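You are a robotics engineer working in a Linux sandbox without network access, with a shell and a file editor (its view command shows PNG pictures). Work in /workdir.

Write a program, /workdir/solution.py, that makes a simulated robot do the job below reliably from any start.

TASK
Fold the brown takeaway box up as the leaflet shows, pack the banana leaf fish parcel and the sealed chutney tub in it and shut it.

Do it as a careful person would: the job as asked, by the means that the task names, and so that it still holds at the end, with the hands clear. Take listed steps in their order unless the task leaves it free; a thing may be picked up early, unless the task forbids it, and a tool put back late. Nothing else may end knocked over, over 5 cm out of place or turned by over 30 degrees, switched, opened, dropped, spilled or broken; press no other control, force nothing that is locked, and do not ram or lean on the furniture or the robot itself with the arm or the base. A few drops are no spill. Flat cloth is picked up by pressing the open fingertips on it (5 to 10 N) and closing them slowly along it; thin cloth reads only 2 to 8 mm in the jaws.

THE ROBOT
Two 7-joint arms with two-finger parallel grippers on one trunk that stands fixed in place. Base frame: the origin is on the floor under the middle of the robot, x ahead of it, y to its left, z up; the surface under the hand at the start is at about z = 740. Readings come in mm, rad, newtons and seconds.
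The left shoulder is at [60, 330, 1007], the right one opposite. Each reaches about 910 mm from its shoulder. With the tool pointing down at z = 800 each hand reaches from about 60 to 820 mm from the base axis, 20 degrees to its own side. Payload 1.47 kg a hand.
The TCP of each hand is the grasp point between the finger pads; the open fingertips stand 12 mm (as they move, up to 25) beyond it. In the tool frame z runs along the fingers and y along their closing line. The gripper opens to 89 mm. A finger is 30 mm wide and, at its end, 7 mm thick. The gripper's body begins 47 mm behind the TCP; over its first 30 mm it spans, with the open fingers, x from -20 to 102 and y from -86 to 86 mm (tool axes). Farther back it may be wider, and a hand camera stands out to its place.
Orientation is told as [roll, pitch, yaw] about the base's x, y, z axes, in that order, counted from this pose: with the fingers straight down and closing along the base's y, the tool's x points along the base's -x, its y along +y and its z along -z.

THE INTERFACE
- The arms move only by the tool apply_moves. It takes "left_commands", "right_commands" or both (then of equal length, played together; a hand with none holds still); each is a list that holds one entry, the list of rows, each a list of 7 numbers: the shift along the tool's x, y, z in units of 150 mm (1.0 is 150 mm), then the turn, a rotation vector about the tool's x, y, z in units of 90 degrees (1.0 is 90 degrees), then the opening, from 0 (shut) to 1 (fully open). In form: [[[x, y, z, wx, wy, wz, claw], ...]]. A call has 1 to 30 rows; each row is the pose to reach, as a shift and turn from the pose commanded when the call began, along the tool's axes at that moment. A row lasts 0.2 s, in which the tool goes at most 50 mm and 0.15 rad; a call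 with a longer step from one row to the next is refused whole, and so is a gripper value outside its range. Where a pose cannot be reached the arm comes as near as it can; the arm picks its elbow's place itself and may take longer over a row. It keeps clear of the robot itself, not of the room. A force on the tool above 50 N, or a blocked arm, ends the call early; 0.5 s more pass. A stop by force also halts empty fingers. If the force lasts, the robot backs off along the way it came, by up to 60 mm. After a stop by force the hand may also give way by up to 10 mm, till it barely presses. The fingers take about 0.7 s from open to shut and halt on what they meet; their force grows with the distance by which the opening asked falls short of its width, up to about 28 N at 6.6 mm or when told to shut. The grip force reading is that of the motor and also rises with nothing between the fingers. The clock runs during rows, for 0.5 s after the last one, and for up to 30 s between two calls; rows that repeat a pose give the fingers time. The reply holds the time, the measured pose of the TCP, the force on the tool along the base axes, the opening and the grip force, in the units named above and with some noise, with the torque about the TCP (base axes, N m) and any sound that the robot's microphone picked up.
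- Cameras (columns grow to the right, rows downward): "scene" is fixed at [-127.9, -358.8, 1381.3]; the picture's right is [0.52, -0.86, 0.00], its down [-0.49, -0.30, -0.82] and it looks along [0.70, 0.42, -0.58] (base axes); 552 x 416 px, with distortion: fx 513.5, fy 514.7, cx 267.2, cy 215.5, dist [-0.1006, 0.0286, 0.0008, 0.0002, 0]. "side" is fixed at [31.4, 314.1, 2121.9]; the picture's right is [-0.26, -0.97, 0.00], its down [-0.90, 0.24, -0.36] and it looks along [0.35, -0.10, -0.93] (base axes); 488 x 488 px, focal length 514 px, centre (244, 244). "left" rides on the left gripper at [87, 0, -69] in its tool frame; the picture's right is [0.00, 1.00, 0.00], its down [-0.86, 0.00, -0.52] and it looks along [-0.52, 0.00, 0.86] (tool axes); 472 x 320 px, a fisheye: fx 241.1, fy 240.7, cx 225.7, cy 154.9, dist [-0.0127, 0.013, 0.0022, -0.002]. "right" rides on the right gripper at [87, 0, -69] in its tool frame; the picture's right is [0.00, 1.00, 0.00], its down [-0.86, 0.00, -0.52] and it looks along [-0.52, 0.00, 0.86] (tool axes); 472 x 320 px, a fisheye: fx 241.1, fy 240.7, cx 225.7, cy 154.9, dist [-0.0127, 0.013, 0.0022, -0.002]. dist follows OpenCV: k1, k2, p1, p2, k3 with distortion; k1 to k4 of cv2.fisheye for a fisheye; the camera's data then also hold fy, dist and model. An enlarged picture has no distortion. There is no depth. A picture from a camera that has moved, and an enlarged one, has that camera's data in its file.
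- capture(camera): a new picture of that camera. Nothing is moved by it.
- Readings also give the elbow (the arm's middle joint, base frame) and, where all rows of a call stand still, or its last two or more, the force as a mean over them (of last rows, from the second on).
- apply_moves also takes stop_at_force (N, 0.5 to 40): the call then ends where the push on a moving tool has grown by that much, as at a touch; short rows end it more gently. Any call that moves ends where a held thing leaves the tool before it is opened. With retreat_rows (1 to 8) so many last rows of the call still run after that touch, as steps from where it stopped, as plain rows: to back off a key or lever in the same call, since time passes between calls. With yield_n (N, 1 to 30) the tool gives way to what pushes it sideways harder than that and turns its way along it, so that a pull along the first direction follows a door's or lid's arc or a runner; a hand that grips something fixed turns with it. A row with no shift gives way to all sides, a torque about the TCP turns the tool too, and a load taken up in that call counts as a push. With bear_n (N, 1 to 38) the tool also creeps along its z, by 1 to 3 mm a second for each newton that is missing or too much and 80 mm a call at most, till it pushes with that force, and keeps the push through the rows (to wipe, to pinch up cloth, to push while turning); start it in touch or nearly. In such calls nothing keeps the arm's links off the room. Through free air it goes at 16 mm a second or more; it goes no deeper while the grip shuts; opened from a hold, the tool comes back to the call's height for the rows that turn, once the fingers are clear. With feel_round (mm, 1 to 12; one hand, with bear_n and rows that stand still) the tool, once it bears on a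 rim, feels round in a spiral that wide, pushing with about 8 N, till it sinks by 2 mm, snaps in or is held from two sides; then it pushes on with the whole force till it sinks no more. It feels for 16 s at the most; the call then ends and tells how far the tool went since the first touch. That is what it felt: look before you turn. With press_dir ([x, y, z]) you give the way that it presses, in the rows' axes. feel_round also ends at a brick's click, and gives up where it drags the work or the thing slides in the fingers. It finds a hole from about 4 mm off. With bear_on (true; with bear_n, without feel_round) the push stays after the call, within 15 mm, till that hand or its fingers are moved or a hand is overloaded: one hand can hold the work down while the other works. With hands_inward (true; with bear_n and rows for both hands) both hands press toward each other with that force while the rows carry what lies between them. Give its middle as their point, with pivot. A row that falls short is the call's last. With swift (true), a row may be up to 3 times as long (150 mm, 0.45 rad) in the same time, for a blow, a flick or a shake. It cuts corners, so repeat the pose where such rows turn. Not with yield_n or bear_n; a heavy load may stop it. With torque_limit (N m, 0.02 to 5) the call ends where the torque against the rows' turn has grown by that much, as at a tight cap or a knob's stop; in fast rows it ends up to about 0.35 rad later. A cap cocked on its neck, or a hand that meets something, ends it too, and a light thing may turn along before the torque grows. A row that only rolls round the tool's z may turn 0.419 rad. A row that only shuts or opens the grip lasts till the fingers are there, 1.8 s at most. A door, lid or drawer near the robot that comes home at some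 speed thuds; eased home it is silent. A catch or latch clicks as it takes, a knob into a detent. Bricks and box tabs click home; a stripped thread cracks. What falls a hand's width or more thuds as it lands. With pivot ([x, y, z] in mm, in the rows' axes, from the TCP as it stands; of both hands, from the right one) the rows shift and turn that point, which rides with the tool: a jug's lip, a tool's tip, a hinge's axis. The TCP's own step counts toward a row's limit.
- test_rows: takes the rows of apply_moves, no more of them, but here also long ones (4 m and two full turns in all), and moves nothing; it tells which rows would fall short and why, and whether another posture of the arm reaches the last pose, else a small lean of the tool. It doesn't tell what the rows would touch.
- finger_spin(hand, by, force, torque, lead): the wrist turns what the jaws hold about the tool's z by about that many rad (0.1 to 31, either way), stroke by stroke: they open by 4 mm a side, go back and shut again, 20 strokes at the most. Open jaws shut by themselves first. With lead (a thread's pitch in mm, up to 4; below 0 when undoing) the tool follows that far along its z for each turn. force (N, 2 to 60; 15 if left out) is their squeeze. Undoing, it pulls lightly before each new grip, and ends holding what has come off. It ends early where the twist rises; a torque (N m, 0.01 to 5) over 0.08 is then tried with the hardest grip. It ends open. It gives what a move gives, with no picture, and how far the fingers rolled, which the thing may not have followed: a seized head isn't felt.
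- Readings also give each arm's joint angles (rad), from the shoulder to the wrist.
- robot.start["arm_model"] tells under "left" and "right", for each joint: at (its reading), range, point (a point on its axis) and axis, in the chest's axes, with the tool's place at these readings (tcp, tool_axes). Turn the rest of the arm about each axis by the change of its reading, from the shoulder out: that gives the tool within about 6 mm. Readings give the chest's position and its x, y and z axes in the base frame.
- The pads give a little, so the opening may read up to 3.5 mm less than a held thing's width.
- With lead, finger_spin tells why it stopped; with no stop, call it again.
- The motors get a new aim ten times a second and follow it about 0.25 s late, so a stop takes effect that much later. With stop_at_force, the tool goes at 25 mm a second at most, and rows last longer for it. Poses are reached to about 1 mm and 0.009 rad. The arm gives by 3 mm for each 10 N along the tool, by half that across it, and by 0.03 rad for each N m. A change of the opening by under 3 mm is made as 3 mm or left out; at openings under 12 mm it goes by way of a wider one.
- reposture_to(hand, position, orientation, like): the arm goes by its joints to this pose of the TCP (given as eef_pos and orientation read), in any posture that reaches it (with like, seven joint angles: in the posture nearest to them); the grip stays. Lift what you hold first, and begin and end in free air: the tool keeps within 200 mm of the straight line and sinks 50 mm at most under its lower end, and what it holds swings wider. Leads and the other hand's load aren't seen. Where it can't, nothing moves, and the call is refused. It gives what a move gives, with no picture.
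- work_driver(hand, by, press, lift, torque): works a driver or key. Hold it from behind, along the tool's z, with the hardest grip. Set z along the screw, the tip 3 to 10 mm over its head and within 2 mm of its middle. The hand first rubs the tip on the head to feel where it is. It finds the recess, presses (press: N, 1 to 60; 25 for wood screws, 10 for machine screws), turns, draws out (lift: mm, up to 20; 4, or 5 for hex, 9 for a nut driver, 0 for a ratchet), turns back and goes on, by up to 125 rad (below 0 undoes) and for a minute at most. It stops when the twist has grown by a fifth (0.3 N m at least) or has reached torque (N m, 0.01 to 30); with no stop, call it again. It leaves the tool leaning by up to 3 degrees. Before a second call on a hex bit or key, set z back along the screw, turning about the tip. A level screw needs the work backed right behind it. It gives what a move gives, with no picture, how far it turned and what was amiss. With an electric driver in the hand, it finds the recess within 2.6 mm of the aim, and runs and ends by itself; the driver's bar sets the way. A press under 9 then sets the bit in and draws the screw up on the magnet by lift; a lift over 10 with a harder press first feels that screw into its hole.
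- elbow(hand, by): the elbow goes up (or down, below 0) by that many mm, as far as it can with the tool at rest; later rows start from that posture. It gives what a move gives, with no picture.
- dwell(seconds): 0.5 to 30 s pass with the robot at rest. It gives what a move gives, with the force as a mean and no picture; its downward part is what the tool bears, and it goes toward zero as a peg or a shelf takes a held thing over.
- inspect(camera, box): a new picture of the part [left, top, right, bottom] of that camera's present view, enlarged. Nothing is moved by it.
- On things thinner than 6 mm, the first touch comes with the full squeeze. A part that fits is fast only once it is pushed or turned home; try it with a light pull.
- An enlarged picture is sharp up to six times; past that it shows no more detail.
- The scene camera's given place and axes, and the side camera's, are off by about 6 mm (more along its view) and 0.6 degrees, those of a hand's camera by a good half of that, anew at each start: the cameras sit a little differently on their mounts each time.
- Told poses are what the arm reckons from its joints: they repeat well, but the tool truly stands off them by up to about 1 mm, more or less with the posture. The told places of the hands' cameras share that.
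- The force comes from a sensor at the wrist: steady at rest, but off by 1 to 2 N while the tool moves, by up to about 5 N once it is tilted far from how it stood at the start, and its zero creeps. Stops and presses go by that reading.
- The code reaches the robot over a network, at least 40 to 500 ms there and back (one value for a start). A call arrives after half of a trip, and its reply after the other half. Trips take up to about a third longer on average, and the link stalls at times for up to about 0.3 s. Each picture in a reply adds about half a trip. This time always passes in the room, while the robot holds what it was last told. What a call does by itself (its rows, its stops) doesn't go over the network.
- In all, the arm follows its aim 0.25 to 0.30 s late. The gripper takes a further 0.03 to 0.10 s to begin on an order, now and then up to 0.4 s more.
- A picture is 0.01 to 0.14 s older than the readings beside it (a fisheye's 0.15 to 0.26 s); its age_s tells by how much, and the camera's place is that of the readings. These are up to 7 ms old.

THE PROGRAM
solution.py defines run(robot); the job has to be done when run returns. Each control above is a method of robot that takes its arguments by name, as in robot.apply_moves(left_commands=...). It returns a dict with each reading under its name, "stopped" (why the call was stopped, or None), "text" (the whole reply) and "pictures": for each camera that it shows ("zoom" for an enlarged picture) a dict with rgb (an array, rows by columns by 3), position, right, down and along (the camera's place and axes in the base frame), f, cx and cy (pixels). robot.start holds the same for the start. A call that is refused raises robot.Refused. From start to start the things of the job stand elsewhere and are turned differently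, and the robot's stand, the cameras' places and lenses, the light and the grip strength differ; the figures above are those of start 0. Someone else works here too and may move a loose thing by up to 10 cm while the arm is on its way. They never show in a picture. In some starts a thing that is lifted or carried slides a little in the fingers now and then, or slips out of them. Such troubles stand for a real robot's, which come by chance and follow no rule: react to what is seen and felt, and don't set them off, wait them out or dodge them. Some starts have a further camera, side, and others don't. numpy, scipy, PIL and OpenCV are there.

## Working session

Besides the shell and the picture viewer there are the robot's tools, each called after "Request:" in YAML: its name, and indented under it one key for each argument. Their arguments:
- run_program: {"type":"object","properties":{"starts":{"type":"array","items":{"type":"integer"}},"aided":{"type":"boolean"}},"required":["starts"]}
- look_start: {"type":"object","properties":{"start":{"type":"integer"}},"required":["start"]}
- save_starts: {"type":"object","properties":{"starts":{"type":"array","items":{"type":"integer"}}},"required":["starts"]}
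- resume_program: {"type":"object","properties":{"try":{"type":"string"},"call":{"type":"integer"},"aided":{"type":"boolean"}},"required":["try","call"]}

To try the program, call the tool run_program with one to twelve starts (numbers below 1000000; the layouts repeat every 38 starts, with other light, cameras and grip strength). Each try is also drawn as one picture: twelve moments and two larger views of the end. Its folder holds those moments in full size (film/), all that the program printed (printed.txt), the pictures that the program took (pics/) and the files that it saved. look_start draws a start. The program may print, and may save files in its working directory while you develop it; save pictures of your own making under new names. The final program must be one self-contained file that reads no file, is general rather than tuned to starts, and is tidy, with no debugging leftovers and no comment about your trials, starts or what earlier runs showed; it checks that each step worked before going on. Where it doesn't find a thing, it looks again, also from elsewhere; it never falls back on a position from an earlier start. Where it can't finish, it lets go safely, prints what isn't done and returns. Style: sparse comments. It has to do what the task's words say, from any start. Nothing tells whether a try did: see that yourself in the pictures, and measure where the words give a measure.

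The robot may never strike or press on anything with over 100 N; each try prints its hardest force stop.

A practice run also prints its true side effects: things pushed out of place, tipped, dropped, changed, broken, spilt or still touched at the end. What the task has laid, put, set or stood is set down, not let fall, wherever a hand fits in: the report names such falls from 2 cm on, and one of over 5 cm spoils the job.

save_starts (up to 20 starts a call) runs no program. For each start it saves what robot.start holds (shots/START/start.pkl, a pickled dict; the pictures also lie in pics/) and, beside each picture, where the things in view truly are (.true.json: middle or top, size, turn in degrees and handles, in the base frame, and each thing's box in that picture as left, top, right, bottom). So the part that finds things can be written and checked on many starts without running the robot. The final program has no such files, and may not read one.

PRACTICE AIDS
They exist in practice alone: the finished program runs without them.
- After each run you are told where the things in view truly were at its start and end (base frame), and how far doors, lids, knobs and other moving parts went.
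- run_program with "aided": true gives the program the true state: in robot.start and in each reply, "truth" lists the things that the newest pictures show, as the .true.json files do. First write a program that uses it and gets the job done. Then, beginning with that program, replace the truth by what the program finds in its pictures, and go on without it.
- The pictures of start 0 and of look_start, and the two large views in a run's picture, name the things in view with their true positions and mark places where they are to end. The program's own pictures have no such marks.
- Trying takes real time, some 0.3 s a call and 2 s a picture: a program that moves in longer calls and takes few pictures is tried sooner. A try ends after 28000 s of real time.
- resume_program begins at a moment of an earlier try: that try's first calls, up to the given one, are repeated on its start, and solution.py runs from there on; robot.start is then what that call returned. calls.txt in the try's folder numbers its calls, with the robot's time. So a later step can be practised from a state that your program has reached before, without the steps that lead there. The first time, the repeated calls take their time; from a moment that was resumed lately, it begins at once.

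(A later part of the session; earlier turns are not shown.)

Request:
run_program:
  starts: [67,68,69,70,71,72,73,74,75,100,102]
  aided: true

```text
start 67: the program ran to its end; ended at 897 s after 336 calls; force stops 0; side effects: none; picture: runs/065_start67/film.png
truly, at the start (base frame, mm): brown takeaway box middle [540.0, 143.0, 741.0], turned -127.0 degrees; banana leaf fish parcel middle [526.0, -130.0, 758.0], turned -23.0 degrees; brown takeaway box inside top [541.0, 142.0, 743.0], turned -127.0 degrees; sealed chutney tub middle [488.0, -218.0, 760.0], turned -23.0 degrees; small steel tray middle [512.0, -163.0, 746.0], turned -23.0 degrees; brown takeaway box front wall middle [451.0, 211.0, 741.0], turned to -0.0 degrees (shut 90.0, open 0.0); brown takeaway box wall top middle [428.0, 228.0, 741.0], turned to -0.0 degrees (shut 90.0, open 0.0); brown takeaway box inner wall middle [406.0, 245.0, 741.0], turned to -0.0 degrees (shut 90.0, open 0.0); brown takeaway box right back ear middle [553.0, -23.0, 741.0], turned to 0.0 degrees (shut 90.0, open 0.0); brown takeaway box right front ear middle [375.0, 113.0, 741.0], turned to -0.0 degrees (shut 90.0, open 0.0); brown takeaway box right side middle [465.0, 44.0, 741.0], turned to 0.0 degrees (shut 90.0, open 0.0); brown takeaway box right lid wing middle [647.0, -81.0, 741.0], turned to 0.0 degrees (shut 90.0, open 0.0); brown takeaway box left front ear middle [525.0, 310.0, 741.0], turned to -0.0 degrees (shut 90.0, open 0.0); brown takeaway box left side middle [615.0, 242.0, 741.0], turned to 0.0 degrees (shut 90.0, open 0.0); brown takeaway box back wall middle [629.0, 76.0, 741.0], turned to -0.0 degrees (shut 90.0, open 0.0); brown takeaway box lid middle [714.0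, 11.0, 741.0], turned to 0.0 degrees (shut 90.0, open 0.0)
truly, at the end (base frame, mm): brown takeaway box middle [405.0, 69.0, 741.0], turned -82.0 degrees; banana leaf fish parcel middle [412.0, 107.0, 757.0], turned 98.0 degrees; brown takeaway box inside top [406.0, 69.0, 743.0], turned -82.0 degrees; sealed chutney tub middle [417.0, 20.0, 759.0], turned -23.0 degrees; brown takeaway box left lid wing middle [395.0, 163.0, 772.0], turned to 89.7 degrees (shut 90.0, open 0.0); brown takeaway box left side middle [391.0, 167.0, 767.0], turned to 89.5 degrees (shut 90.0, open 0.0); brown takeaway box left front ear middle [312.0, 126.0, 767.0], turned to 89.6 degrees (shut 90.0, open 0.0); brown takeaway box left back ear middle [477.0, 151.0, 767.0], turned to 89.4 degrees (shut 90.0, open 0.0); brown takeaway box wall top middle [322.0, 57.0, 792.0], turned to 86.5 degrees (shut 90.0, open 0.0); brown takeaway box lid middle [412.0, 70.0, 791.0], turned to 92.7 degrees (shut 90.0, open 0.0)
truly, parts that move: brown takeaway box front wall turns from 90 (shut) to 0 (open) degrees: -0 at the start, -0 to 90.7 on the way, 89.4 at the end; brown takeaway box wall top turns from 90 (shut) to 0 (open) degrees: -0 at the start, -0 to 98.5 on the way, 86.5 at the end; brown takeaway box inner wall turns from 90 (shut) to 0 (open) degrees: -0 at the start, -0 to 109.7 on the way, 92.6 at the end; brown takeaway box right back ear turns from 90 (shut) to 0 (open) degrees: 0 at the start, -27.6 to 143.5 on the way, 89.4 at the end; brown takeaway box right front ear turns from 90 (shut) to 0 (open) degrees: -0 at the start, -27.6 to 146.2 on the way, 89.6 at the end; brown takeaway box right side turns from 90 (shut) to 0 (open) degrees: 0 at the start, 0 to 146.1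 on the way, 89.6 at the end; brown takeaway box right lid wing turns from 90 (shut) to 0 (open) degrees: 0 at the start, 0 to 156.1 on the way, 92.3 at the end; brown takeaway box left front ear turns from 90 (shut) to 0 (open) degrees: -0 at the start, -26.2 to 147 on the way, 89.6 at the end
flap: no bare table beside the card

start 68: the program ran to its end; ended at 908 s after 320 calls; force stops 0; side effects: none; picture: runs/065_start68/film.png
truly, at the start (base frame, mm): brown takeaway box middle [500.0, 201.0, 741.0], turned -111.0 degrees; banana leaf fish parcel middle [412.0, -98.0, 758.0], turned 122.0 degrees; brown takeaway box inside top [501.0, 200.0, 743.0], turned -111.0 degrees; sealed chutney tub middle [493.0, -48.0, 760.0], turned 122.0 degrees; small steel tray middle [442.0, -79.0, 746.0], turned 122.0 degrees; brown takeaway box right back ear middle [560.0, 45.0, 741.0], turned to 0.0 degrees (shut 90.0, open 0.0); brown takeaway box right side middle [456.0, 84.0, 741.0], turned to 0.0 degrees (shut 90.0, open 0.0); brown takeaway box wall top middle [369.0, 250.0, 741.0], turned to -0.0 degrees (shut 90.0, open 0.0); brown takeaway box front wall middle [395.0, 240.0, 741.0], turned to -0.0 degrees (shut 90.0, open 0.0); brown takeaway box inner wall middle [343.0, 260.0, 741.0], turned to -0.0 degrees (shut 90.0, open 0.0); brown takeaway box left front ear middle [439.0, 356.0, 741.0], turned to -0.0 degrees (shut 90.0, open 0.0); brown takeaway box right front ear middle [351.0, 124.0, 741.0], turned to -0.0 degrees (shut 90.0, open 0.0); brown takeaway box right lid wing middle [667.0, 16.0, 741.0], turned to 0.0 degrees (shut 90.0, open 0.0); brown takeaway box left side middle [544.0, 317.0, 741.0], turned to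 0.0 degrees (shut 90.0, open 0.0); brown takeaway box back wall middle [604.0, 161.0, 741.0], turned to -0.0 degrees (shut 90.0, open 0.0); brown takeaway box left back ear middle [648.0, 277.0, 741.0], turned to 0.0 degrees (shut 90.0, open 0.0)
truly, at the end (base frame, mm): brown takeaway box middle [394.0, 124.0, 741.0], turned -74.0 degrees; banana leaf fish parcel middle [390.0, 158.0, 757.0], turned 106.0 degrees; brown takeaway box inside top [395.0, 125.0, 743.0], turned -74.0 degrees; sealed chutney tub middle [414.0, 78.0, 759.0], turned 118.0 degrees; brown takeaway box left lid wing middle [372.0, 216.0, 772.0], turned to 90.5 degrees (shut 90.0, open 0.0); brown takeaway box left side middle [367.0, 220.0, 767.0], turned to 89.6 degrees (shut 90.0, open 0.0); brown takeaway box left front ear middle [295.0, 169.0, 767.0], turned to 89.6 degrees (shut 90.0, open 0.0); brown takeaway box lid middle [401.0, 126.0, 791.0], turned to 92.7 degrees (shut 90.0, open 0.0); brown takeaway box wall top middle [313.0, 102.0, 792.0], turned to 86.1 degrees (shut 90.0, open 0.0); brown takeaway box lid flap middle [321.0, 104.0, 770.0], turned to 87.0 degrees (shut 90.0, open 0.0); brown takeaway box inner wall middle [317.0, 103.0, 767.0], turned to 93.1 degrees (shut 90.0, open 0.0); brown takeaway box front wall middle [310.0, 101.0, 767.0], turned to 89.4 degrees (shut 90.0, open 0.0); brown takeaway box back wall middle [478.0, 148.0, 767.0], turned to 87.5 degrees (shut 90.0, open 0.0)
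truly, parts that move: brown takeaway box right back ear turns from 90 (shut) to 0 (open) degrees: 0 at the start, -30.1 to 142.1 on the way, 89.4 at the end; brown takeaway box right side turns from 90 (shut) to 0 (open) degrees: 0 at the start, 0 to 147.3 on the way, 89.6 at the end; brown takeaway box wall top turns from 90 (shut) to 0 (open) degrees: -0 at the start, -0 to 98.3 on the way, 86.1 at the end; brown takeaway box front wall turns from 90 (shut) to 0 (open) degrees: -0 at the start, -0 to 90.6 on the way, 89.4 at the end; brown takeaway box inner wall turns from 90 (shut) to 0 (open) degrees: -0 at the start, -0 to 109.6 on the way, 93.1 at the end; brown takeaway box left front ear turns from 90 (shut) to 0 (open) degrees: -0 at the start, -27.9 to 145.2 on the way, 89.6 at the end; brown takeaway box right front ear turns from 90 (shut) to 0 (open) degrees: -0 at the start, -30.1 to 148 on the way, 89.6 at the end; brown takeaway box right lid wing turns from 90 (shut) to 0 (open) degrees: 0 at the start, 0 to 154.8 on the way, 91.5 at the end

start 69: the program ran to its end; ended at 847 s after 318 calls; force stops 0; side effects: none; picture: runs/065_start69/film.png
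truly, at the start (base frame, mm): brown takeaway box middle [469.0, 96.0, 741.0], turned -94.0 degrees; banana leaf fish parcel middle [418.0, -178.0, 758.0], turned 65.0 degrees; brown takeaway box inside top [471.0, 96.0, 743.0], turned -94.0 degrees; sealed chutney tub middle [505.0, -218.0, 760.0], turned 65.0 degrees; brown takeaway box front wall middle [358.0, 104.0, 741.0], turned to -0.0 degrees (shut 90.0, open 0.0); brown takeaway box left side middle [478.0, 220.0, 741.0], turned to 0.0 degrees (shut 90.0, open 0.0); brown takeaway box wall top middle [330.0, 107.0, 741.0], turned to -0.0 degrees (shut 90.0, open 0.0); brown takeaway box left front ear middle [366.0, 228.0, 741.0], turned to -0.0 degrees (shut 90.0, open 0.0); brown takeaway box back wall middle [581.0, 88.0, 741.0], turned to -0.0 degrees (shut 90.0, open 0.0); small steel tray middle [451.0, -193.0, 746.0], turned 65.0 degrees; brown takeaway box inner wall middle [302.0, 109.0, 741.0], turned to -0.0 degrees (shut 90.0, open 0.0); brown takeaway box right side middle [460.0, -28.0, 741.0], turned to 0.0 degrees (shut 90.0, open 0.0); brown takeaway box right front ear middle [348.0, -19.0, 741.0], turned to -0.0 degrees (shut 90.0, open 0.0); brown takeaway box left back ear middle [589.0, 212.0, 741.0], turned to 0.0 degrees (shut 90.0, open 0.0); brown takeaway box right back ear middle [571.0, -35.0, 741.0], turned to 0.0 degrees (shut 90.0, open 0.0); brown takeaway box lid middle [687.0, 80.0, 741.0], turned to 0.0 degrees (shut 90.0, open 0.0)
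truly, at the end (base frame, mm): brown takeaway box middle [401.0, 62.0, 741.0], turned -83.0 degrees; brown takeaway box inside top [403.0, 62.0, 743.0], turned -83.0 degrees; sealed chutney tub middle [412.0, 14.0, 759.0], turned 65.0 degrees; brown takeaway box left side middle [388.0, 160.0, 767.0], turned to 89.3 degrees (shut 90.0, open 0.0); brown takeaway box left lid wing middle [393.0, 156.0, 772.0], turned to 90.7 degrees (shut 90.0, open 0.0); brown takeaway box left front ear middle [309.0, 121.0, 767.0], turned to 89.6 degrees (shut 90.0, open 0.0); small steel tray middle [451.0, -193.0, 746.0], turned 65.0 degrees; brown takeaway box left back ear middle [475.0, 143.0, 767.0], turned to 89.5 degrees (shut 90.0, open 0.0); brown takeaway box wall top middle [318.0, 51.0, 792.0], turned to 85.8 degrees (shut 90.0, open 0.0)
truly, parts that move: brown takeaway box front wall turns from 90 (shut) to 0 (open) degrees: -0 at the start, -0 to 90.8 on the way, 89.4 at the end; brown takeaway box left side turns from 90 (shut) to 0 (open) degrees: 0 at the start, 0 to 145.2 on the way, 89.3 at the end; brown takeaway box wall top turns from 90 (shut) to 0 (open) degrees: -0 at the start, -0 to 98.4 on the way, 85.8 at the end; brown takeaway box left front ear turns from 90 (shut) to 0 (open) degrees: -0 at the start, -25 to 144.2 on the way, 89.6 at the end; brown takeaway box back wall turns from 90 (shut) to 0 (open) degrees: -0 at the start, -0.2 to 90.5 on the way, 87.5 at the end; brown takeaway box inner wall turns from 90 (shut) to 0 (open) degrees: -0 at the start, -0 to 109.9 on the way, 93.4 at the end; brown takeaway box right side turns from 90 (shut) to 0 (open) degrees: 0 at the start, 0 to 146 on the way, 89.3 at the end; brown takeaway box right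 front ear turns from 90 (shut) to 0 (open) degrees: -0 at the start, -27.3 to 146.5 on the way, 89.6 at the end

start 70: the program ran to its end; ended at 884 s after 322 calls; force stops 0; side effects: none; picture: runs/065_start70/film.png
truly, at the start (base frame, mm): brown takeaway box middle [486.0, 147.0, 741.0], turned -124.0 degrees; banana leaf fish parcel middle [409.0, -207.0, 758.0], turned -170.0 degrees; brown takeaway box inside top [488.0, 146.0, 743.0], turned -124.0 degrees; sealed chutney tub middle [393.0, -113.0, 760.0], turned -170.0 degrees; small steel tray middle [403.0, -172.0, 746.0], turned -170.0 degrees; brown takeaway box front wall middle [394.0, 210.0, 741.0], turned to -0.0 degrees (shut 90.0, open 0.0); brown takeaway box wall top middle [371.0, 226.0, 741.0], turned to -0.0 degrees (shut 90.0, open 0.0); brown takeaway box inner wall middle [348.0, 242.0, 741.0], turned to -0.0 degrees (shut 90.0, open 0.0); brown takeaway box right back ear middle [508.0, -18.0, 741.0], turned to 0.0 degrees (shut 90.0, open 0.0); brown takeaway box left front ear middle [463.0, 313.0, 741.0], turned to -0.0 degrees (shut 90.0, open 0.0); brown takeaway box right front ear middle [323.0, 108.0, 741.0], turned to -0.0 degrees (shut 90.0, open 0.0); brown takeaway box right lid wing middle [605.0, -72.0, 741.0], turned to 0.0 degrees (shut 90.0, open 0.0); brown takeaway box left side middle [556.0, 249.0, 741.0], turned to 0.0 degrees (shut 90.0, open 0.0); brown takeaway box right side middle [416.0, 44.0, 741.0], turned to 0.0 degrees (shut 90.0, open 0.0); brown takeaway box back wall middle [579.0, 84.0, 741.0], turned to -0.0 degrees (shut 90.0, open 0.0); brown takeaway box left back ear middle [648.0, 186.0, 741.0], turned to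 0.0 degrees (shut 90.0, open 0.0)
truly, at the end (base frame, mm): brown takeaway box middle [404.0, 61.0, 741.0], turned -82.0 degrees; brown takeaway box inside top [406.0, 61.0, 743.0], turned -82.0 degrees; sealed chutney tub middle [416.0, 15.0, 759.0], turned -170.0 degrees; brown takeaway box left lid wing middle [395.0, 155.0, 772.0], turned to 89.7 degrees (shut 90.0, open 0.0); brown takeaway box left side middle [390.0, 160.0, 767.0], turned to 89.3 degrees (shut 90.0, open 0.0); brown takeaway box left front ear middle [312.0, 119.0, 767.0], turned to 89.6 degrees (shut 90.0, open 0.0); small steel tray middle [403.0, -172.0, 746.0], turned -170.0 degrees; brown takeaway box left back ear middle [477.0, 143.0, 767.0], turned to 89.4 degrees (shut 90.0, open 0.0); brown takeaway box wall top middle [321.0, 50.0, 792.0], turned to 85.2 degrees (shut 90.0, open 0.0)
truly, parts that move: brown takeaway box front wall turns from 90 (shut) to 0 (open) degrees: -0 at the start, -0 to 90.7 on the way, 89.4 at the end; brown takeaway box wall top turns from 90 (shut) to 0 (open) degrees: -0 at the start, -0 to 98.4 on the way, 85.2 at the end; brown takeaway box inner wall turns from 90 (shut) to 0 (open) degrees: -0 at the start, -0 to 110.3 on the way, 93.9 at the end; brown takeaway box right back ear turns from 90 (shut) to 0 (open) degrees: 0 at the start, -25.6 to 141.5 on the way, 89.4 at the end; brown takeaway box left front ear turns from 90 (shut) to 0 (open) degrees: -0 at the start, -26.6 to 145.3 on the way, 89.6 at the end; brown takeaway box right front ear turns from 90 (shut) to 0 (open) degrees: -0 at the start, -25.7 to 146 on the way, 89.6 at the end; brown takeaway box right lid wing turns from 90 (shut) to 0 (open) degrees: 0 at the start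, 0 to 154.6 on the way, 91.3 at the end; brown takeaway box left side turns from 90 (shut) to 0 (open) degrees: 0 at the start, 0 to 145.8 on the way, 89.3 at the end

start 71: the program ran to its end; ended at 864 s after 318 calls; force stops 0; side effects: none; picture: runs/065_start71/film.png
truly, at the start (base frame, mm): brown takeaway box middle [509.0, 191.0, 741.0], turned -67.0 degrees; banana leaf fish parcel middle [468.0, -90.0, 758.0], turned 42.0 degrees; brown takeaway box inside top [510.0, 192.0, 743.0], turned -67.0 degrees; sealed chutney tub middle [532.0, -161.0, 760.0], turned 42.0 degrees; brown takeaway box left side middle [460.0, 305.0, 741.0], turned to 0.0 degrees (shut 90.0, open 0.0); brown takeaway box left front ear middle [356.0, 260.0, 741.0], turned to -0.0 degrees (shut 90.0, open 0.0); brown takeaway box left back ear middle [562.0, 349.0, 741.0], turned to 0.0 degrees (shut 90.0, open 0.0); brown takeaway box front wall middle [406.0, 147.0, 741.0], turned to -0.0 degrees (shut 90.0, open 0.0); brown takeaway box back wall middle [611.0, 236.0, 741.0], turned to -0.0 degrees (shut 90.0, open 0.0); brown takeaway box wall top middle [380.0, 135.0, 741.0], turned to -0.0 degrees (shut 90.0, open 0.0); brown takeaway box inner wall middle [355.0, 124.0, 741.0], turned to -0.0 degrees (shut 90.0, open 0.0); small steel tray middle [492.0, -117.0, 746.0], turned 42.0 degrees; brown takeaway box right side middle [558.0, 77.0, 741.0], turned to 0.0 degrees (shut 90.0, open 0.0); brown takeaway box right front ear middle [455.0, 33.0, 741.0], turned to -0.0 degrees (shut 90.0, open 0.0); brown takeaway box left lid wing middle [667.0, 384.0, 741.0], turned to 0.0 degrees (shut 90.0, open 0.0); brown takeaway box right back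 ear middle [660.0, 122.0, 741.0], turned to 0.0 degrees (shut 90.0, open 0.0)
truly, at the end (base frame, mm): brown takeaway box middle [392.0, 102.0, 741.0], turned -78.0 degrees; banana leaf fish parcel middle [392.0, 139.0, 757.0], turned 102.0 degrees; brown takeaway box inside top [394.0, 102.0, 743.0], turned -78.0 degrees; sealed chutney tub middle [408.0, 56.0, 759.0], turned 41.0 degrees; brown takeaway box left lid wing middle [376.0, 195.0, 772.0], turned to 89.5 degrees (shut 90.0, open 0.0); brown takeaway box left side middle [371.0, 199.0, 767.0], turned to 89.3 degrees (shut 90.0, open 0.0); brown takeaway box left front ear middle [296.0, 153.0, 767.0], turned to 89.6 degrees (shut 90.0, open 0.0); brown takeaway box left back ear middle [459.0, 189.0, 767.0], turned to 89.4 degrees (shut 90.0, open 0.0); brown takeaway box wall top middle [311.0, 84.0, 792.0], turned to 87.4 degrees (shut 90.0, open 0.0); brown takeaway box lid middle [399.0, 103.0, 791.0], turned to 92.5 degrees (shut 90.0, open 0.0); brown takeaway box lid flap middle [319.0, 86.0, 771.0], turned to 87.1 degrees (shut 90.0, open 0.0); brown takeaway box inner wall middle [314.0, 85.0, 767.0], turned to 91.8 degrees (shut 90.0, open 0.0); brown takeaway box front wall middle [307.0, 84.0, 767.0], turned to 89.4 degrees (shut 90.0, open 0.0)
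truly, parts that move: brown takeaway box left side turns from 90 (shut) to 0 (open) degrees: 0 at the start, 0 to 146.7 on the way, 89.3 at the end; brown takeaway box left front ear turns from 90 (shut) to 0 (open) degrees: -0 at the start, -27.9 to 145.3 on the way, 89.6 at the end; brown takeaway box left back ear turns from 90 (shut) to 0 (open) degrees: 0 at the start, -27.9 to 142.2 on the way, 89.4 at the end; brown takeaway box front wall turns from 90 (shut) to 0 (open) degrees: -0 at the start, -0 to 90.6 on the way, 89.4 at the end; brown takeaway box back wall turns from 90 (shut) to 0 (open) degrees: -0 at the start, -0.1 to 90.5 on the way, 87.5 at the end; brown takeaway box wall top turns from 90 (shut) to 0 (open) degrees: -0 at the start, -0 to 98.4 on the way, 87.4 at the end; brown takeaway box inner wall turns from 90 (shut) to 0 (open) degrees: -0 at the start, -0 to 109.5 on the way, 91.8 at the end; brown takeaway box right side turns from 90 (shut) to 0 (open) degrees: 0 at the start, 0 to 146.1 on the way, 89.3 at the end

start 72: the program ran to its end; ended at 887 s after 327 calls; force stops 0; side effects: none; picture: runs/065_start72/film.png
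truly, at the start (base frame, mm): brown takeaway box middle [491.0, 210.0, 741.0], turned -104.0 degrees; banana leaf fish parcel middle [493.0, -121.0, 758.0], turned -46.0 degrees; brown takeaway box inside top [493.0, 209.0, 743.0], turned -104.0 degrees; sealed chutney tub middle [425.0, -188.0, 760.0], turned -46.0 degrees; brown takeaway box left side middle [522.0, 330.0, 741.0], turned to 0.0 degrees (shut 90.0, open 0.0); brown takeaway box left front ear middle [414.0, 358.0, 741.0], turned to -0.0 degrees (shut 90.0, open 0.0); brown takeaway box front wall middle [383.0, 238.0, 741.0], turned to -0.0 degrees (shut 90.0, open 0.0); brown takeaway box wall top middle [356.0, 245.0, 741.0], turned to -0.0 degrees (shut 90.0, open 0.0); brown takeaway box inner wall middle [329.0, 252.0, 741.0], turned to -0.0 degrees (shut 90.0, open 0.0); small steel tray middle [468.0, -146.0, 746.0], turned -46.0 degrees; brown takeaway box left back ear middle [630.0, 302.0, 741.0], turned to 0.0 degrees (shut 90.0, open 0.0); brown takeaway box back wall middle [600.0, 182.0, 741.0], turned to -0.0 degrees (shut 90.0, open 0.0); brown takeaway box right side middle [460.0, 90.0, 741.0], turned to 0.0 degrees (shut 90.0, open 0.0); brown takeaway box right front ear middle [351.0, 118.0, 741.0], turned to -0.0 degrees (shut 90.0, open 0.0); brown takeaway box right back ear middle [568.0, 62.0, 741.0], turned to 0.0 degrees (shut 90.0, open 0.0); brown takeaway box left lid wing middle [734.0, 265.0, 741.0], turned to 0.0 degrees (shut 90.0, open 0.0)
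truly, at the end (base frame, mm): brown takeaway box middle [402.0, 73.0, 741.0], turned -82.0 degrees; banana leaf fish parcel middle [406.0, 108.0, 757.0], turned -82.0 degrees; brown takeaway box inside top [404.0, 74.0, 743.0], turned -82.0 degrees; sealed chutney tub middle [415.0, 23.0, 759.0], turned -46.0 degrees; brown takeaway box left side middle [388.0, 172.0, 767.0], turned to 89.3 degrees (shut 90.0, open 0.0); brown takeaway box left lid wing middle [393.0, 167.0, 772.0], turned to 90.3 degrees (shut 90.0, open 0.0); brown takeaway box left front ear middle [310.0, 131.0, 767.0], turned to 89.6 degrees (shut 90.0, open 0.0); brown takeaway box left back ear middle [475.0, 156.0, 767.0], turned to 89.5 degrees (shut 90.0, open 0.0); brown takeaway box wall top middle [319.0, 61.0, 792.0], turned to 84.0 degrees (shut 90.0, open 0.0); brown takeaway box lid middle [409.0, 74.0, 791.0], turned to 92.8 degrees (shut 90.0, open 0.0); brown takeaway box lid flap middle [328.0, 63.0, 770.0], turned to 86.9 degrees (shut 90.0, open 0.0)
truly, parts that move: brown takeaway box left side turns from 90 (shut) to 0 (open) degrees: 0 at the start, 0 to 145.9 on the way, 89.3 at the end; brown takeaway box left front ear turns from 90 (shut) to 0 (open) degrees: -0 at the start, -27 to 145.8 on the way, 89.6 at the end; brown takeaway box front wall turns from 90 (shut) to 0 (open) degrees: -0 at the start, -0 to 90.6 on the way, 89.5 at the end; brown takeaway box wall top turns from 90 (shut) to 0 (open) degrees: -0 at the start, -0 to 98.4 on the way, 84 at the end; brown takeaway box inner wall turns from 90 (shut) to 0 (open) degrees: -0 at the start, -0 to 109.3 on the way, 95.2 at the end; brown takeaway box left back ear turns from 90 (shut) to 0 (open) degrees: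 0 at the start, -26.9 to 143.2 on the way, 89.5 at the end; brown takeaway box back wall turns from 90 (shut) to 0 (open) degrees: -0 at the start, -0.1 to 90.5 on the way, 87.5 at the end; brown takeaway box right side turns from 90 (shut) to 0 (open) degrees: 0 at the start, 0 to 146.7 on the way, 89.3 at the end

start 73: the program ran to its end; ended at 931 s after 336 calls; force stops 0; side effects: none; picture: runs/065_start73/film.png
truly, at the start (base frame, mm): brown takeaway box middle [518.0, 197.0, 741.0], turned -136.0 degrees; banana leaf fish parcel middle [471.0, -124.0, 758.0], turned -69.0 degrees; brown takeaway box inside top [519.0, 196.0, 743.0], turned -136.0 degrees; sealed chutney tub middle [381.0, -158.0, 760.0], turned -69.0 degrees; brown takeaway box front wall middle [440.0, 277.0, 741.0], turned to -0.0 degrees (shut 90.0, open 0.0); brown takeaway box wall top middle [420.0, 298.0, 741.0], turned to -0.0 degrees (shut 90.0, open 0.0); brown takeaway box right front ear middle [351.0, 192.0, 741.0], turned to -0.0 degrees (shut 90.0, open 0.0); brown takeaway box inner wall middle [401.0, 318.0, 741.0], turned to -0.0 degrees (shut 90.0, open 0.0); brown takeaway box right side middle [429.0, 111.0, 741.0], turned to 0.0 degrees (shut 90.0, open 0.0); brown takeaway box left front ear middle [529.0, 364.0, 741.0], turned to -0.0 degrees (shut 90.0, open 0.0); small steel tray middle [437.0, -137.0, 746.0], turned -69.0 degrees; brown takeaway box left side middle [607.0, 284.0, 741.0], turned to 0.0 degrees (shut 90.0, open 0.0); brown takeaway box back wall middle [596.0, 117.0, 741.0], turned to -0.0 degrees (shut 90.0, open 0.0); brown takeaway box right back ear middle [506.0, 31.0, 741.0], turned to 0.0 degrees (shut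 90.0, open 0.0); brown takeaway box right lid wing middle [591.0, -41.0, 741.0], turned to 0.0 degrees (shut 90.0, open 0.0); brown takeaway box left back ear middle [684.0, 204.0, 741.0], turned to 0.0 degrees (shut 90.0, open 0.0)
truly, at the end (base frame, mm): brown takeaway box middle [403.0, 63.0, 741.0], turned -82.0 degrees; banana leaf fish parcel middle [405.0, 99.0, 757.0], turned -82.0 degrees; brown takeaway box inside top [405.0, 63.0, 743.0], turned -82.0 degrees; sealed chutney tub middle [414.0, 16.0, 759.0], turned -68.0 degrees; brown takeaway box left lid wing middle [394.0, 157.0, 772.0], turned to 89.2 degrees (shut 90.0, open 0.0); brown takeaway box left side middle [389.0, 161.0, 767.0], turned to 89.2 degrees (shut 90.0, open 0.0); brown takeaway box left front ear middle [311.0, 121.0, 767.0], turned to 89.6 degrees (shut 90.0, open 0.0); brown takeaway box left back ear middle [476.0, 145.0, 767.0], turned to 89.4 degrees (shut 90.0, open 0.0); brown takeaway box wall top middle [320.0, 51.0, 792.0], turned to 87.6 degrees (shut 90.0, open 0.0)
truly, parts that move: brown takeaway box front wall turns from 90 (shut) to 0 (open) degrees: -0 at the start, -0 to 90.7 on the way, 89.4 at the end; brown takeaway box wall top turns from 90 (shut) to 0 (open) degrees: -0 at the start, -0 to 98.3 on the way, 87.6 at the end; brown takeaway box right front ear turns from 90 (shut) to 0 (open) degrees: -0 at the start, -27.9 to 146.5 on the way, 89.6 at the end; brown takeaway box inner wall turns from 90 (shut) to 0 (open) degrees: -0 at the start, -0 to 109.7 on the way, 91.6 at the end; brown takeaway box right side turns from 90 (shut) to 0 (open) degrees: 0 at the start, 0 to 146.6 on the way, 89.5 at the end; brown takeaway box left front ear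 turns from 90 (shut) to 0 (open) degrees: -0 at the start, -24.4 to 144.7 on the way, 89.6 at the end; brown takeaway box left side turns from 90 (shut) to 0 (open) degrees: 0 at the start, 0 to 145 on the way, 89.2 at the end; brown takeaway box back wall turns from 90 (shut) to 0 (open) degrees: -0 at the start, -0.2 to 90.5 on the way, 87.4 at the end

start 74: the program ran to its end; ended at 847 s after 317 calls; force stops 0; side effects: none; picture: runs/065_start74/film.png
truly, at the start (base frame, mm): brown takeaway box middle [366.0, 66.0, 741.0], turned -89.0 degrees; banana leaf fish parcel middle [380.0, -231.0, 758.0], turned 41.0 degrees; brown takeaway box inside top [368.0, 66.0, 743.0], turned -89.0 degrees; sealed chutney tub middle [443.0, -304.0, 760.0], turned 41.0 degrees; brown takeaway box back wall middle [478.0, 67.0, 741.0], turned to -0.0 degrees (shut 90.0, open 0.0); brown takeaway box left back ear middle [476.0, 191.0, 741.0], turned to 0.0 degrees (shut 90.0, open 0.0); brown takeaway box lid middle [584.0, 68.0, 741.0], turned to 0.0 degrees (shut 90.0, open 0.0); brown takeaway box right back ear middle [479.0, -57.0, 741.0], turned to 0.0 degrees (shut 90.0, open 0.0); brown takeaway box left side middle [365.0, 190.0, 741.0], turned to 0.0 degrees (shut 90.0, open 0.0); brown takeaway box right side middle [367.0, -59.0, 741.0], turned to 0.0 degrees (shut 90.0, open 0.0); brown takeaway box left lid wing middle [587.0, 182.0, 741.0], turned to 0.0 degrees (shut 90.0, open 0.0); brown takeaway box right lid wing middle [589.0, -46.0, 741.0], turned to 0.0 degrees (shut 90.0, open 0.0); brown takeaway box front wall middle [254.0, 65.0, 741.0], turned to -0.0 degrees (shut 90.0, open 0.0); small steel tray middle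 [403.0, -258.0, 746.0], turned 41.0 degrees; brown takeaway box lid flap middle [686.0, 69.0, 741.0], turned to 0.0 degrees (shut 90.0, open 0.0); brown takeaway box wall top middle [226.0, 64.0, 741.0], turned to -0.0 degrees (shut 90.0, open 0.0)
truly, at the end (base frame, mm): brown takeaway box middle [403.0, 61.0, 741.0], turned -82.0 degrees; banana leaf fish parcel middle [402.0, 96.0, 757.0], turned 98.0 degrees; sealed chutney tub middle [413.0, 18.0, 759.0], turned 41.0 degrees; small steel tray middle [403.0, -258.0, 746.0], turned 41.0 degrees; brown takeaway box left lid wing middle [394.0, 156.0, 772.0], turned to 89.7 degrees (shut 90.0, open 0.0); brown takeaway box left side middle [389.0, 160.0, 767.0], turned to 89.6 degrees (shut 90.0, open 0.0); brown takeaway box left front ear middle [311.0, 119.0, 767.0], turned to 89.6 degrees (shut 90.0, open 0.0); takeaway box leaflet middle [636.0, 457.0, 873.0], turned -95.0 degrees; brown takeaway box left back ear middle [476.0, 144.0, 767.0], turned to 89.4 degrees (shut 90.0, open 0.0); brown takeaway box wall top middle [321.0, 50.0, 792.0], turned to 86.5 degrees (shut 90.0, open 0.0)
truly, parts that move: brown takeaway box back wall turns from 90 (shut) to 0 (open) degrees: -0 at the start, -0.2 to 90.5 on the way, 87.5 at the end; brown takeaway box left back ear turns from 90 (shut) to 0 (open) degrees: 0 at the start, -32.6 to 146.5 on the way, 89.4 at the end; brown takeaway box lid turns from 90 (shut) to 0 (open) degrees: 0 at the start, -6.9 to 92.5 on the way, 92.5 at the end; brown takeaway box right back ear turns from 90 (shut) to 0 (open) degrees: 0 at the start, -25.4 to 144.3 on the way, 89.4 at the end; brown takeaway box left side turns from 90 (shut) to 0 (open) degrees: 0 at the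 start, 0 to 147.8 on the way, 89.6 at the end; brown takeaway box right side turns from 90 (shut) to 0 (open) degrees: 0 at the start, 0 to 145.3 on the way, 89.3 at the end; brown takeaway box left lid wing turns from 90 (shut) to 0 (open) degrees: 0 at the start, 0 to 156.5 on the way, 89.7 at the end; brown takeaway box right lid wing turns from 90 (shut) to 0 (open) degrees: 0 at the start, 0 to 154.6 on the way, 91.4 at the end

start 75: the program ran to its end; ended at 619 s after 233 calls; force stops 1, the hardest at 50 N; side effects: tk tray was pushed out of place; fish box lid is still touched; tk tray is still touched; picture: runs/065_start75/film.png
truly, at the start (base frame, mm): brown takeaway box middle [476.0, 155.0, 741.0], turned -106.0 degrees; banana leaf fish parcel middle [595.0, -138.0, 758.0], turned -101.0 degrees; brown takeaway box inside top [477.0, 155.0, 743.0], turned -106.0 degrees; sealed chutney tub middle [501.0, -119.0, 760.0], turned -101.0 degrees; small steel tray middle [559.0, -131.0, 746.0], turned -101.0 degrees; yellow napkin middle [661.0, -409.0, 746.0], its own corners [[587.0, -408.0, 741.0], [484.0, -504.0, 742.0], [671.0, -347.0, 742.0], [855.0, -343.0, 749.0]], 54% lying open; brown takeaway box front wall middle [368.0, 185.0, 741.0], turned to -0.0 degrees (shut 90.0, open 0.0); brown takeaway box wall top middle [341.0, 193.0, 741.0], turned to -0.0 degrees (shut 90.0, open 0.0); brown takeaway box inner wall middle [314.0, 200.0, 741.0], turned to -0.0 degrees (shut 90.0, open 0.0); brown takeaway box left front ear middle [401.0, 305.0, 741.0], turned to -0.0 degrees (shut 90.0, open 0.0); brown takeaway box left side middle [509.0, 275.0, 741.0], turned to 0.0 degrees (shut 90.0, open 0.0); brown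 takeaway box right front ear middle [334.0, 66.0, 741.0], turned to -0.0 degrees (shut 90.0, open 0.0); brown takeaway box right side middle [442.0, 35.0, 741.0], turned to 0.0 degrees (shut 90.0, open 0.0); brown takeaway box right lid wing middle [658.0, -15.0, 741.0], turned to 0.0 degrees (shut 90.0, open 0.0); brown takeaway box back wall middle [583.0, 125.0, 741.0], turned to -0.0 degrees (shut 90.0, open 0.0); brown takeaway box right back ear middle [549.0, 6.0, 741.0], turned to 0.0 degrees (shut 90.0, open 0.0)
truly, at the end (base frame, mm): brown takeaway box middle [340.0, 98.0, 742.0], turned -81.0 degrees; banana leaf fish parcel middle [658.0, -150.0, 758.0], turned -129.0 degrees; brown takeaway box inside top [342.0, 98.0, 743.0], turned -81.0 degrees; sealed chutney tub middle [581.0, -92.0, 760.0], turned -128.0 degrees; brown takeaway box left lid wing middle [546.0, 223.0, 761.0], turned to 94.6 degrees (shut 90.0, open 0.0); brown takeaway box right lid wing middle [576.0, 18.0, 742.0], turned to 0.5 degrees (shut 90.0, open 0.0); brown takeaway box lid middle [556.0, 130.0, 741.0], turned to 0.1 degrees (shut 90.0, open 0.0); brown takeaway box lid flap middle [647.0, 144.0, 759.0], turned to 57.7 degrees (shut 90.0, open 0.0); small steel tray middle [631.0, -129.0, 746.0], turned -129.0 degrees; brown takeaway box back wall middle [451.0, 114.0, 741.0], turned to -0.1 degrees (shut 90.0, open 0.0); brown takeaway box left back ear middle [415.0, 181.0, 767.0], turned to 84.1 degrees (shut 90.0, open 0.0); brown takeaway box right back ear middle [436.0, 40.0, 767.0], turned to 84.1 degrees (shut 90.0, open 0.0); brown takeaway box left side middle [325.0, 196.0, 767.0], turned to 89.5 degrees (shut 90.0, open 0.0); brown takeaway box right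 side middle [355.0, 0.0, 767.0], turned to 89.5 degrees (shut 90.0, open 0.0); brown takeaway box left front ear middle [247.0, 155.0, 767.0], turned to 89.6 degrees (shut 90.0, open 0.0); brown takeaway box inner wall middle [261.0, 86.0, 767.0], turned to 91.6 degrees (shut 90.0, open 0.0)
truly, parts that move: brown takeaway box front wall turns from 90 (shut) to 0 (open) degrees: -0 at the start, -0 to 90.6 on the way, 89.4 at the end; brown takeaway box wall top turns from 90 (shut) to 0 (open) degrees: -0 at the start, -0 to 98.3 on the way, 87.6 at the end; brown takeaway box inner wall turns from 90 (shut) to 0 (open) degrees: -0 at the start, -0 to 109.8 on the way, 91.6 at the end; brown takeaway box left front ear turns from 90 (shut) to 0 (open) degrees: -0 at the start, -27.9 to 144.5 on the way, 89.6 at the end; brown takeaway box left side turns from 90 (shut) to 0 (open) degrees: 0 at the start, 0 to 146.5 on the way, 89.5 at the end; brown takeaway box right front ear turns from 90 (shut) to 0 (open) degrees: -0 at the start, -27.9 to 148.5 on the way, 89.6 at the end; brown takeaway box right side turns from 90 (shut) to 0 (open) degrees: 0 at the start, 0 to 146.8 on the way, 89.5 at the end; brown takeaway box right lid wing turns from 90 (shut) to 0 (open) degrees: 0 at the start, 0 to 0.5 on the way, 0.5 at the end
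right wing: no bare table beside the card
right wing: stopped in row 4 (right hand): the force on the tool passed its limit at 50 N (the readings are from after the stop); the commanded pose is now the measured one
right wing: no bare table beside the card

start 100: the program ran to its end; ended at 936 s after 332 calls; force stops 1, the hardest at 50 N; side effects: none; picture: runs/065_start100/film.png
truly, at the start (base frame, mm): brown takeaway box middle [460.0, 185.0, 741.0], turned -97.0 degrees; banana leaf fish parcel middle [430.0, -136.0, 758.0], turned 147.0 degrees; brown takeaway box inside top [462.0, 184.0, 743.0], turned -97.0 degrees; sealed chutney tub middle [482.0, -55.0, 760.0], turned 147.0 degrees; small steel tray middle [450.0, -105.0, 746.0], turned 147.0 degrees; brown takeaway box right side middle [445.0, 61.0, 741.0], turned to 0.0 degrees (shut 90.0, open 0.0); brown takeaway box front wall middle [349.0, 198.0, 741.0], turned to -0.0 degrees (shut 90.0, open 0.0); brown takeaway box right front ear middle [334.0, 75.0, 741.0], turned to -0.0 degrees (shut 90.0, open 0.0); brown takeaway box wall top middle [321.0, 201.0, 741.0], turned to -0.0 degrees (shut 90.0, open 0.0); brown takeaway box left front ear middle [363.0, 321.0, 741.0], turned to -0.0 degrees (shut 90.0, open 0.0); brown takeaway box left side middle [475.0, 308.0, 741.0], turned to 0.0 degrees (shut 90.0, open 0.0); brown takeaway box inner wall middle [293.0, 204.0, 741.0], turned to -0.0 degrees (shut 90.0, open 0.0); brown takeaway box right back ear middle [556.0, 48.0, 741.0], turned to 0.0 degrees (shut 90.0, open 0.0); brown takeaway box back wall middle [571.0, 171.0, 741.0], turned to -0.0 degrees (shut 90.0, open 0.0); brown takeaway box left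 back ear middle [585.0, 295.0, 741.0], turned to 0.0 degrees (shut 90.0, open 0.0); brown takeaway box right lid wing middle [667.0, 45.0, 741.0], turned to 0.0 degrees (shut 90.0, open 0.0)
truly, at the end (base frame, mm): brown takeaway box middle [393.0, 120.0, 741.0], turned -74.0 degrees; banana leaf fish parcel middle [391.0, 159.0, 757.0], turned -74.0 degrees; brown takeaway box inside top [395.0, 121.0, 743.0], turned -74.0 degrees; sealed chutney tub middle [411.0, 76.0, 759.0], turned 148.0 degrees; brown takeaway box left lid wing middle [371.0, 212.0, 772.0], turned to 89.6 degrees (shut 90.0, open 0.0); brown takeaway box left side middle [366.0, 216.0, 767.0], turned to 89.7 degrees (shut 90.0, open 0.0); brown takeaway box left front ear middle [294.0, 165.0, 767.0], turned to 89.6 degrees (shut 90.0, open 0.0); brown takeaway box left back ear middle [454.0, 211.0, 767.0], turned to 89.4 degrees (shut 90.0, open 0.0); brown takeaway box lid middle [400.0, 122.0, 791.0], turned to 92.8 degrees (shut 90.0, open 0.0); brown takeaway box wall top middle [313.0, 98.0, 792.0], turned to 86.9 degrees (shut 90.0, open 0.0); brown takeaway box lid flap middle [321.0, 100.0, 770.0], turned to 86.9 degrees (shut 90.0, open 0.0); brown takeaway box inner wall middle [316.0, 99.0, 767.0], turned to 92.3 degrees (shut 90.0, open 0.0); brown takeaway box front wall middle [310.0, 97.0, 767.0], turned to 89.4 degrees (shut 90.0, open 0.0); brown takeaway box back wall middle [478.0, 144.0, 767.0], turned to 87.5 degrees (shut 90.0, open 0.0)
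truly, parts that move: brown takeaway box right side turns from 90 (shut) to 0 (open) degrees: 0 at the start, 0 to 147.8 on the way, 89.5 at the end; brown takeaway box front wall turns from 90 (shut) to 0 (open) degrees: -0 at the start, -0 to 90.6 on the way, 89.4 at the end; brown takeaway box right front ear turns from 90 (shut) to 0 (open) degrees: -0 at the start, -32.3 to 143.8 on the way, 89.6 at the end; brown takeaway box wall top turns from 90 (shut) to 0 (open) degrees: -0 at the start, -0 to 98.3 on the way, 86.9 at the end; brown takeaway box left front ear turns from 90 (shut) to 0 (open) degrees: -0 at the start, -27.9 to 146.5 on the way, 89.6 at the end; brown takeaway box left side turns from 90 (shut) to 0 (open) degrees: 0 at the start, 0 to 146.5 on the way, 89.7 at the end; brown takeaway box inner wall turns from 90 (shut) to 0 (open) degrees: -0 at the start, -0 to 106.7 on the way, 92.3 at the end; brown takeaway box right back ear turns from 90 (shut) to 0 (open) degrees: 0 at the start, -32.3 to 141.6 on the way, 89.4 at the end
first side: stopped in row 20 (left hand): the force on the tool passed its limit at 50 N (the readings are from after the stop); the commanded pose is now the measured one

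start 102: the program ran to its end; ended at 869 s after 327 calls; force stops 0; side effects: none; picture: runs/065_start102/film.png
truly, at the start (base frame, mm): brown takeaway box middle [358.0, 113.0, 741.0], turned -91.0 degrees; banana leaf fish parcel middle [484.0, -251.0, 758.0], turned -147.0 degrees; brown takeaway box inside top [360.0, 113.0, 743.0], turned -91.0 degrees; sealed chutney tub middle [432.0, -171.0, 760.0], turned -147.0 degrees; small steel tray middle [465.0, -221.0, 746.0], turned -147.0 degrees; brown takeaway box back wall middle [470.0, 111.0, 741.0], turned to -0.0 degrees (shut 90.0, open 0.0); yellow napkin middle [611.0, -510.0, 746.0], its own corners [[536.0, -508.0, 741.0], [434.0, -604.0, 742.0], [621.0, -448.0, 742.0], [805.0, -443.0, 749.0]], 54% lying open; brown takeaway box left back ear middle [472.0, 235.0, 741.0], turned to 0.0 degrees (shut 90.0, open 0.0); brown takeaway box left side middle [361.0, 237.0, 741.0], turned to 0.0 degrees (shut 90.0, open 0.0); brown takeaway box lid middle [576.0, 109.0, 741.0], turned to 0.0 degrees (shut 90.0, open 0.0); brown takeaway box right back ear middle [466.0, -13.0, 741.0], turned to 0.0 degrees (shut 90.0, open 0.0); brown takeaway box left lid wing middle [582.0, 222.0, 741.0], turned to 0.0 degrees (shut 90.0, open 0.0); brown takeaway box right side middle [355.0, -11.0, 741.0], turned to 0.0 degrees (shut 90.0, open 0.0); brown takeaway box front wall middle [246.0, 116.0, 741.0], turned to -0.0 degrees (shut 90.0, open 0.0); brown takeaway box right lid wing middle [577.0, -5.0, 741.0], turned to 0.0 degrees (shut 90.0, open 0.0); brown takeaway box left front ear middle [248.0, 240.0, 741.0], turned to -0.0 degrees (shut 90.0, open 0.0)
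truly, at the end (base frame, mm): brown takeaway box middle [403.0, 62.0, 741.0], turned -82.0 degrees; banana leaf fish parcel middle [404.0, 96.0, 757.0], turned -82.0 degrees; brown takeaway box inside top [405.0, 62.0, 743.0], turned -82.0 degrees; sealed chutney tub middle [414.0, 16.0, 759.0], turned -147.0 degrees; brown takeaway box left side middle [389.0, 160.0, 767.0], turned to 89.4 degrees (shut 90.0, open 0.0); brown takeaway box left lid wing middle [394.0, 156.0, 771.0], turned to 89.9 degrees (shut 90.0, open 0.0); brown takeaway box left front ear middle [310.0, 119.0, 767.0], turned to 89.6 degrees (shut 90.0, open 0.0); small steel tray middle [465.0, -221.0, 746.0], turned -147.0 degrees; brown takeaway box left back ear middle [476.0, 144.0, 767.0], turned to 89.4 degrees (shut 90.0, open 0.0); brown takeaway box wall top middle [320.0, 50.0, 792.0], turned to 87.0 degrees (shut 90.0, open 0.0)
truly, parts that move: brown takeaway box back wall turns from 90 (shut) to 0 (open) degrees: -0 at the start, -0.2 to 90.5 on the way, 87.5 at the end; brown takeaway box left back ear turns from 90 (shut) to 0 (open) degrees: 0 at the start, -27.9 to 142.4 on the way, 89.4 at the end; brown takeaway box left side turns from 90 (shut) to 0 (open) degrees: 0 at the start, 0 to 146.6 on the way, 89.4 at the end; brown takeaway box lid turns from 90 (shut) to 0 (open) degrees: 0 at the start, -9.2 to 92.9 on the way, 92.9 at the end; brown takeaway box right back ear turns from 90 (shut) to 0 (open) degrees: 0 at the start, -27.9 to 145.7 on the way, 89.4 at the end; brown takeaway box left lid wing turns from 90 (shut) to 0 (open) degrees: 0 at the start, 0 to 155.1 on the way, 89.9 at the end; brown takeaway box right side turns from 90 (shut) to 0 (open)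 degrees: 0 at the start, 0 to 146.2 on the way, 89.5 at the end; brown takeaway box front wall turns from 90 (shut) to 0 (open) degrees: -0 at the start, -0 to 90.6 on the way, 89.4 at the end
```

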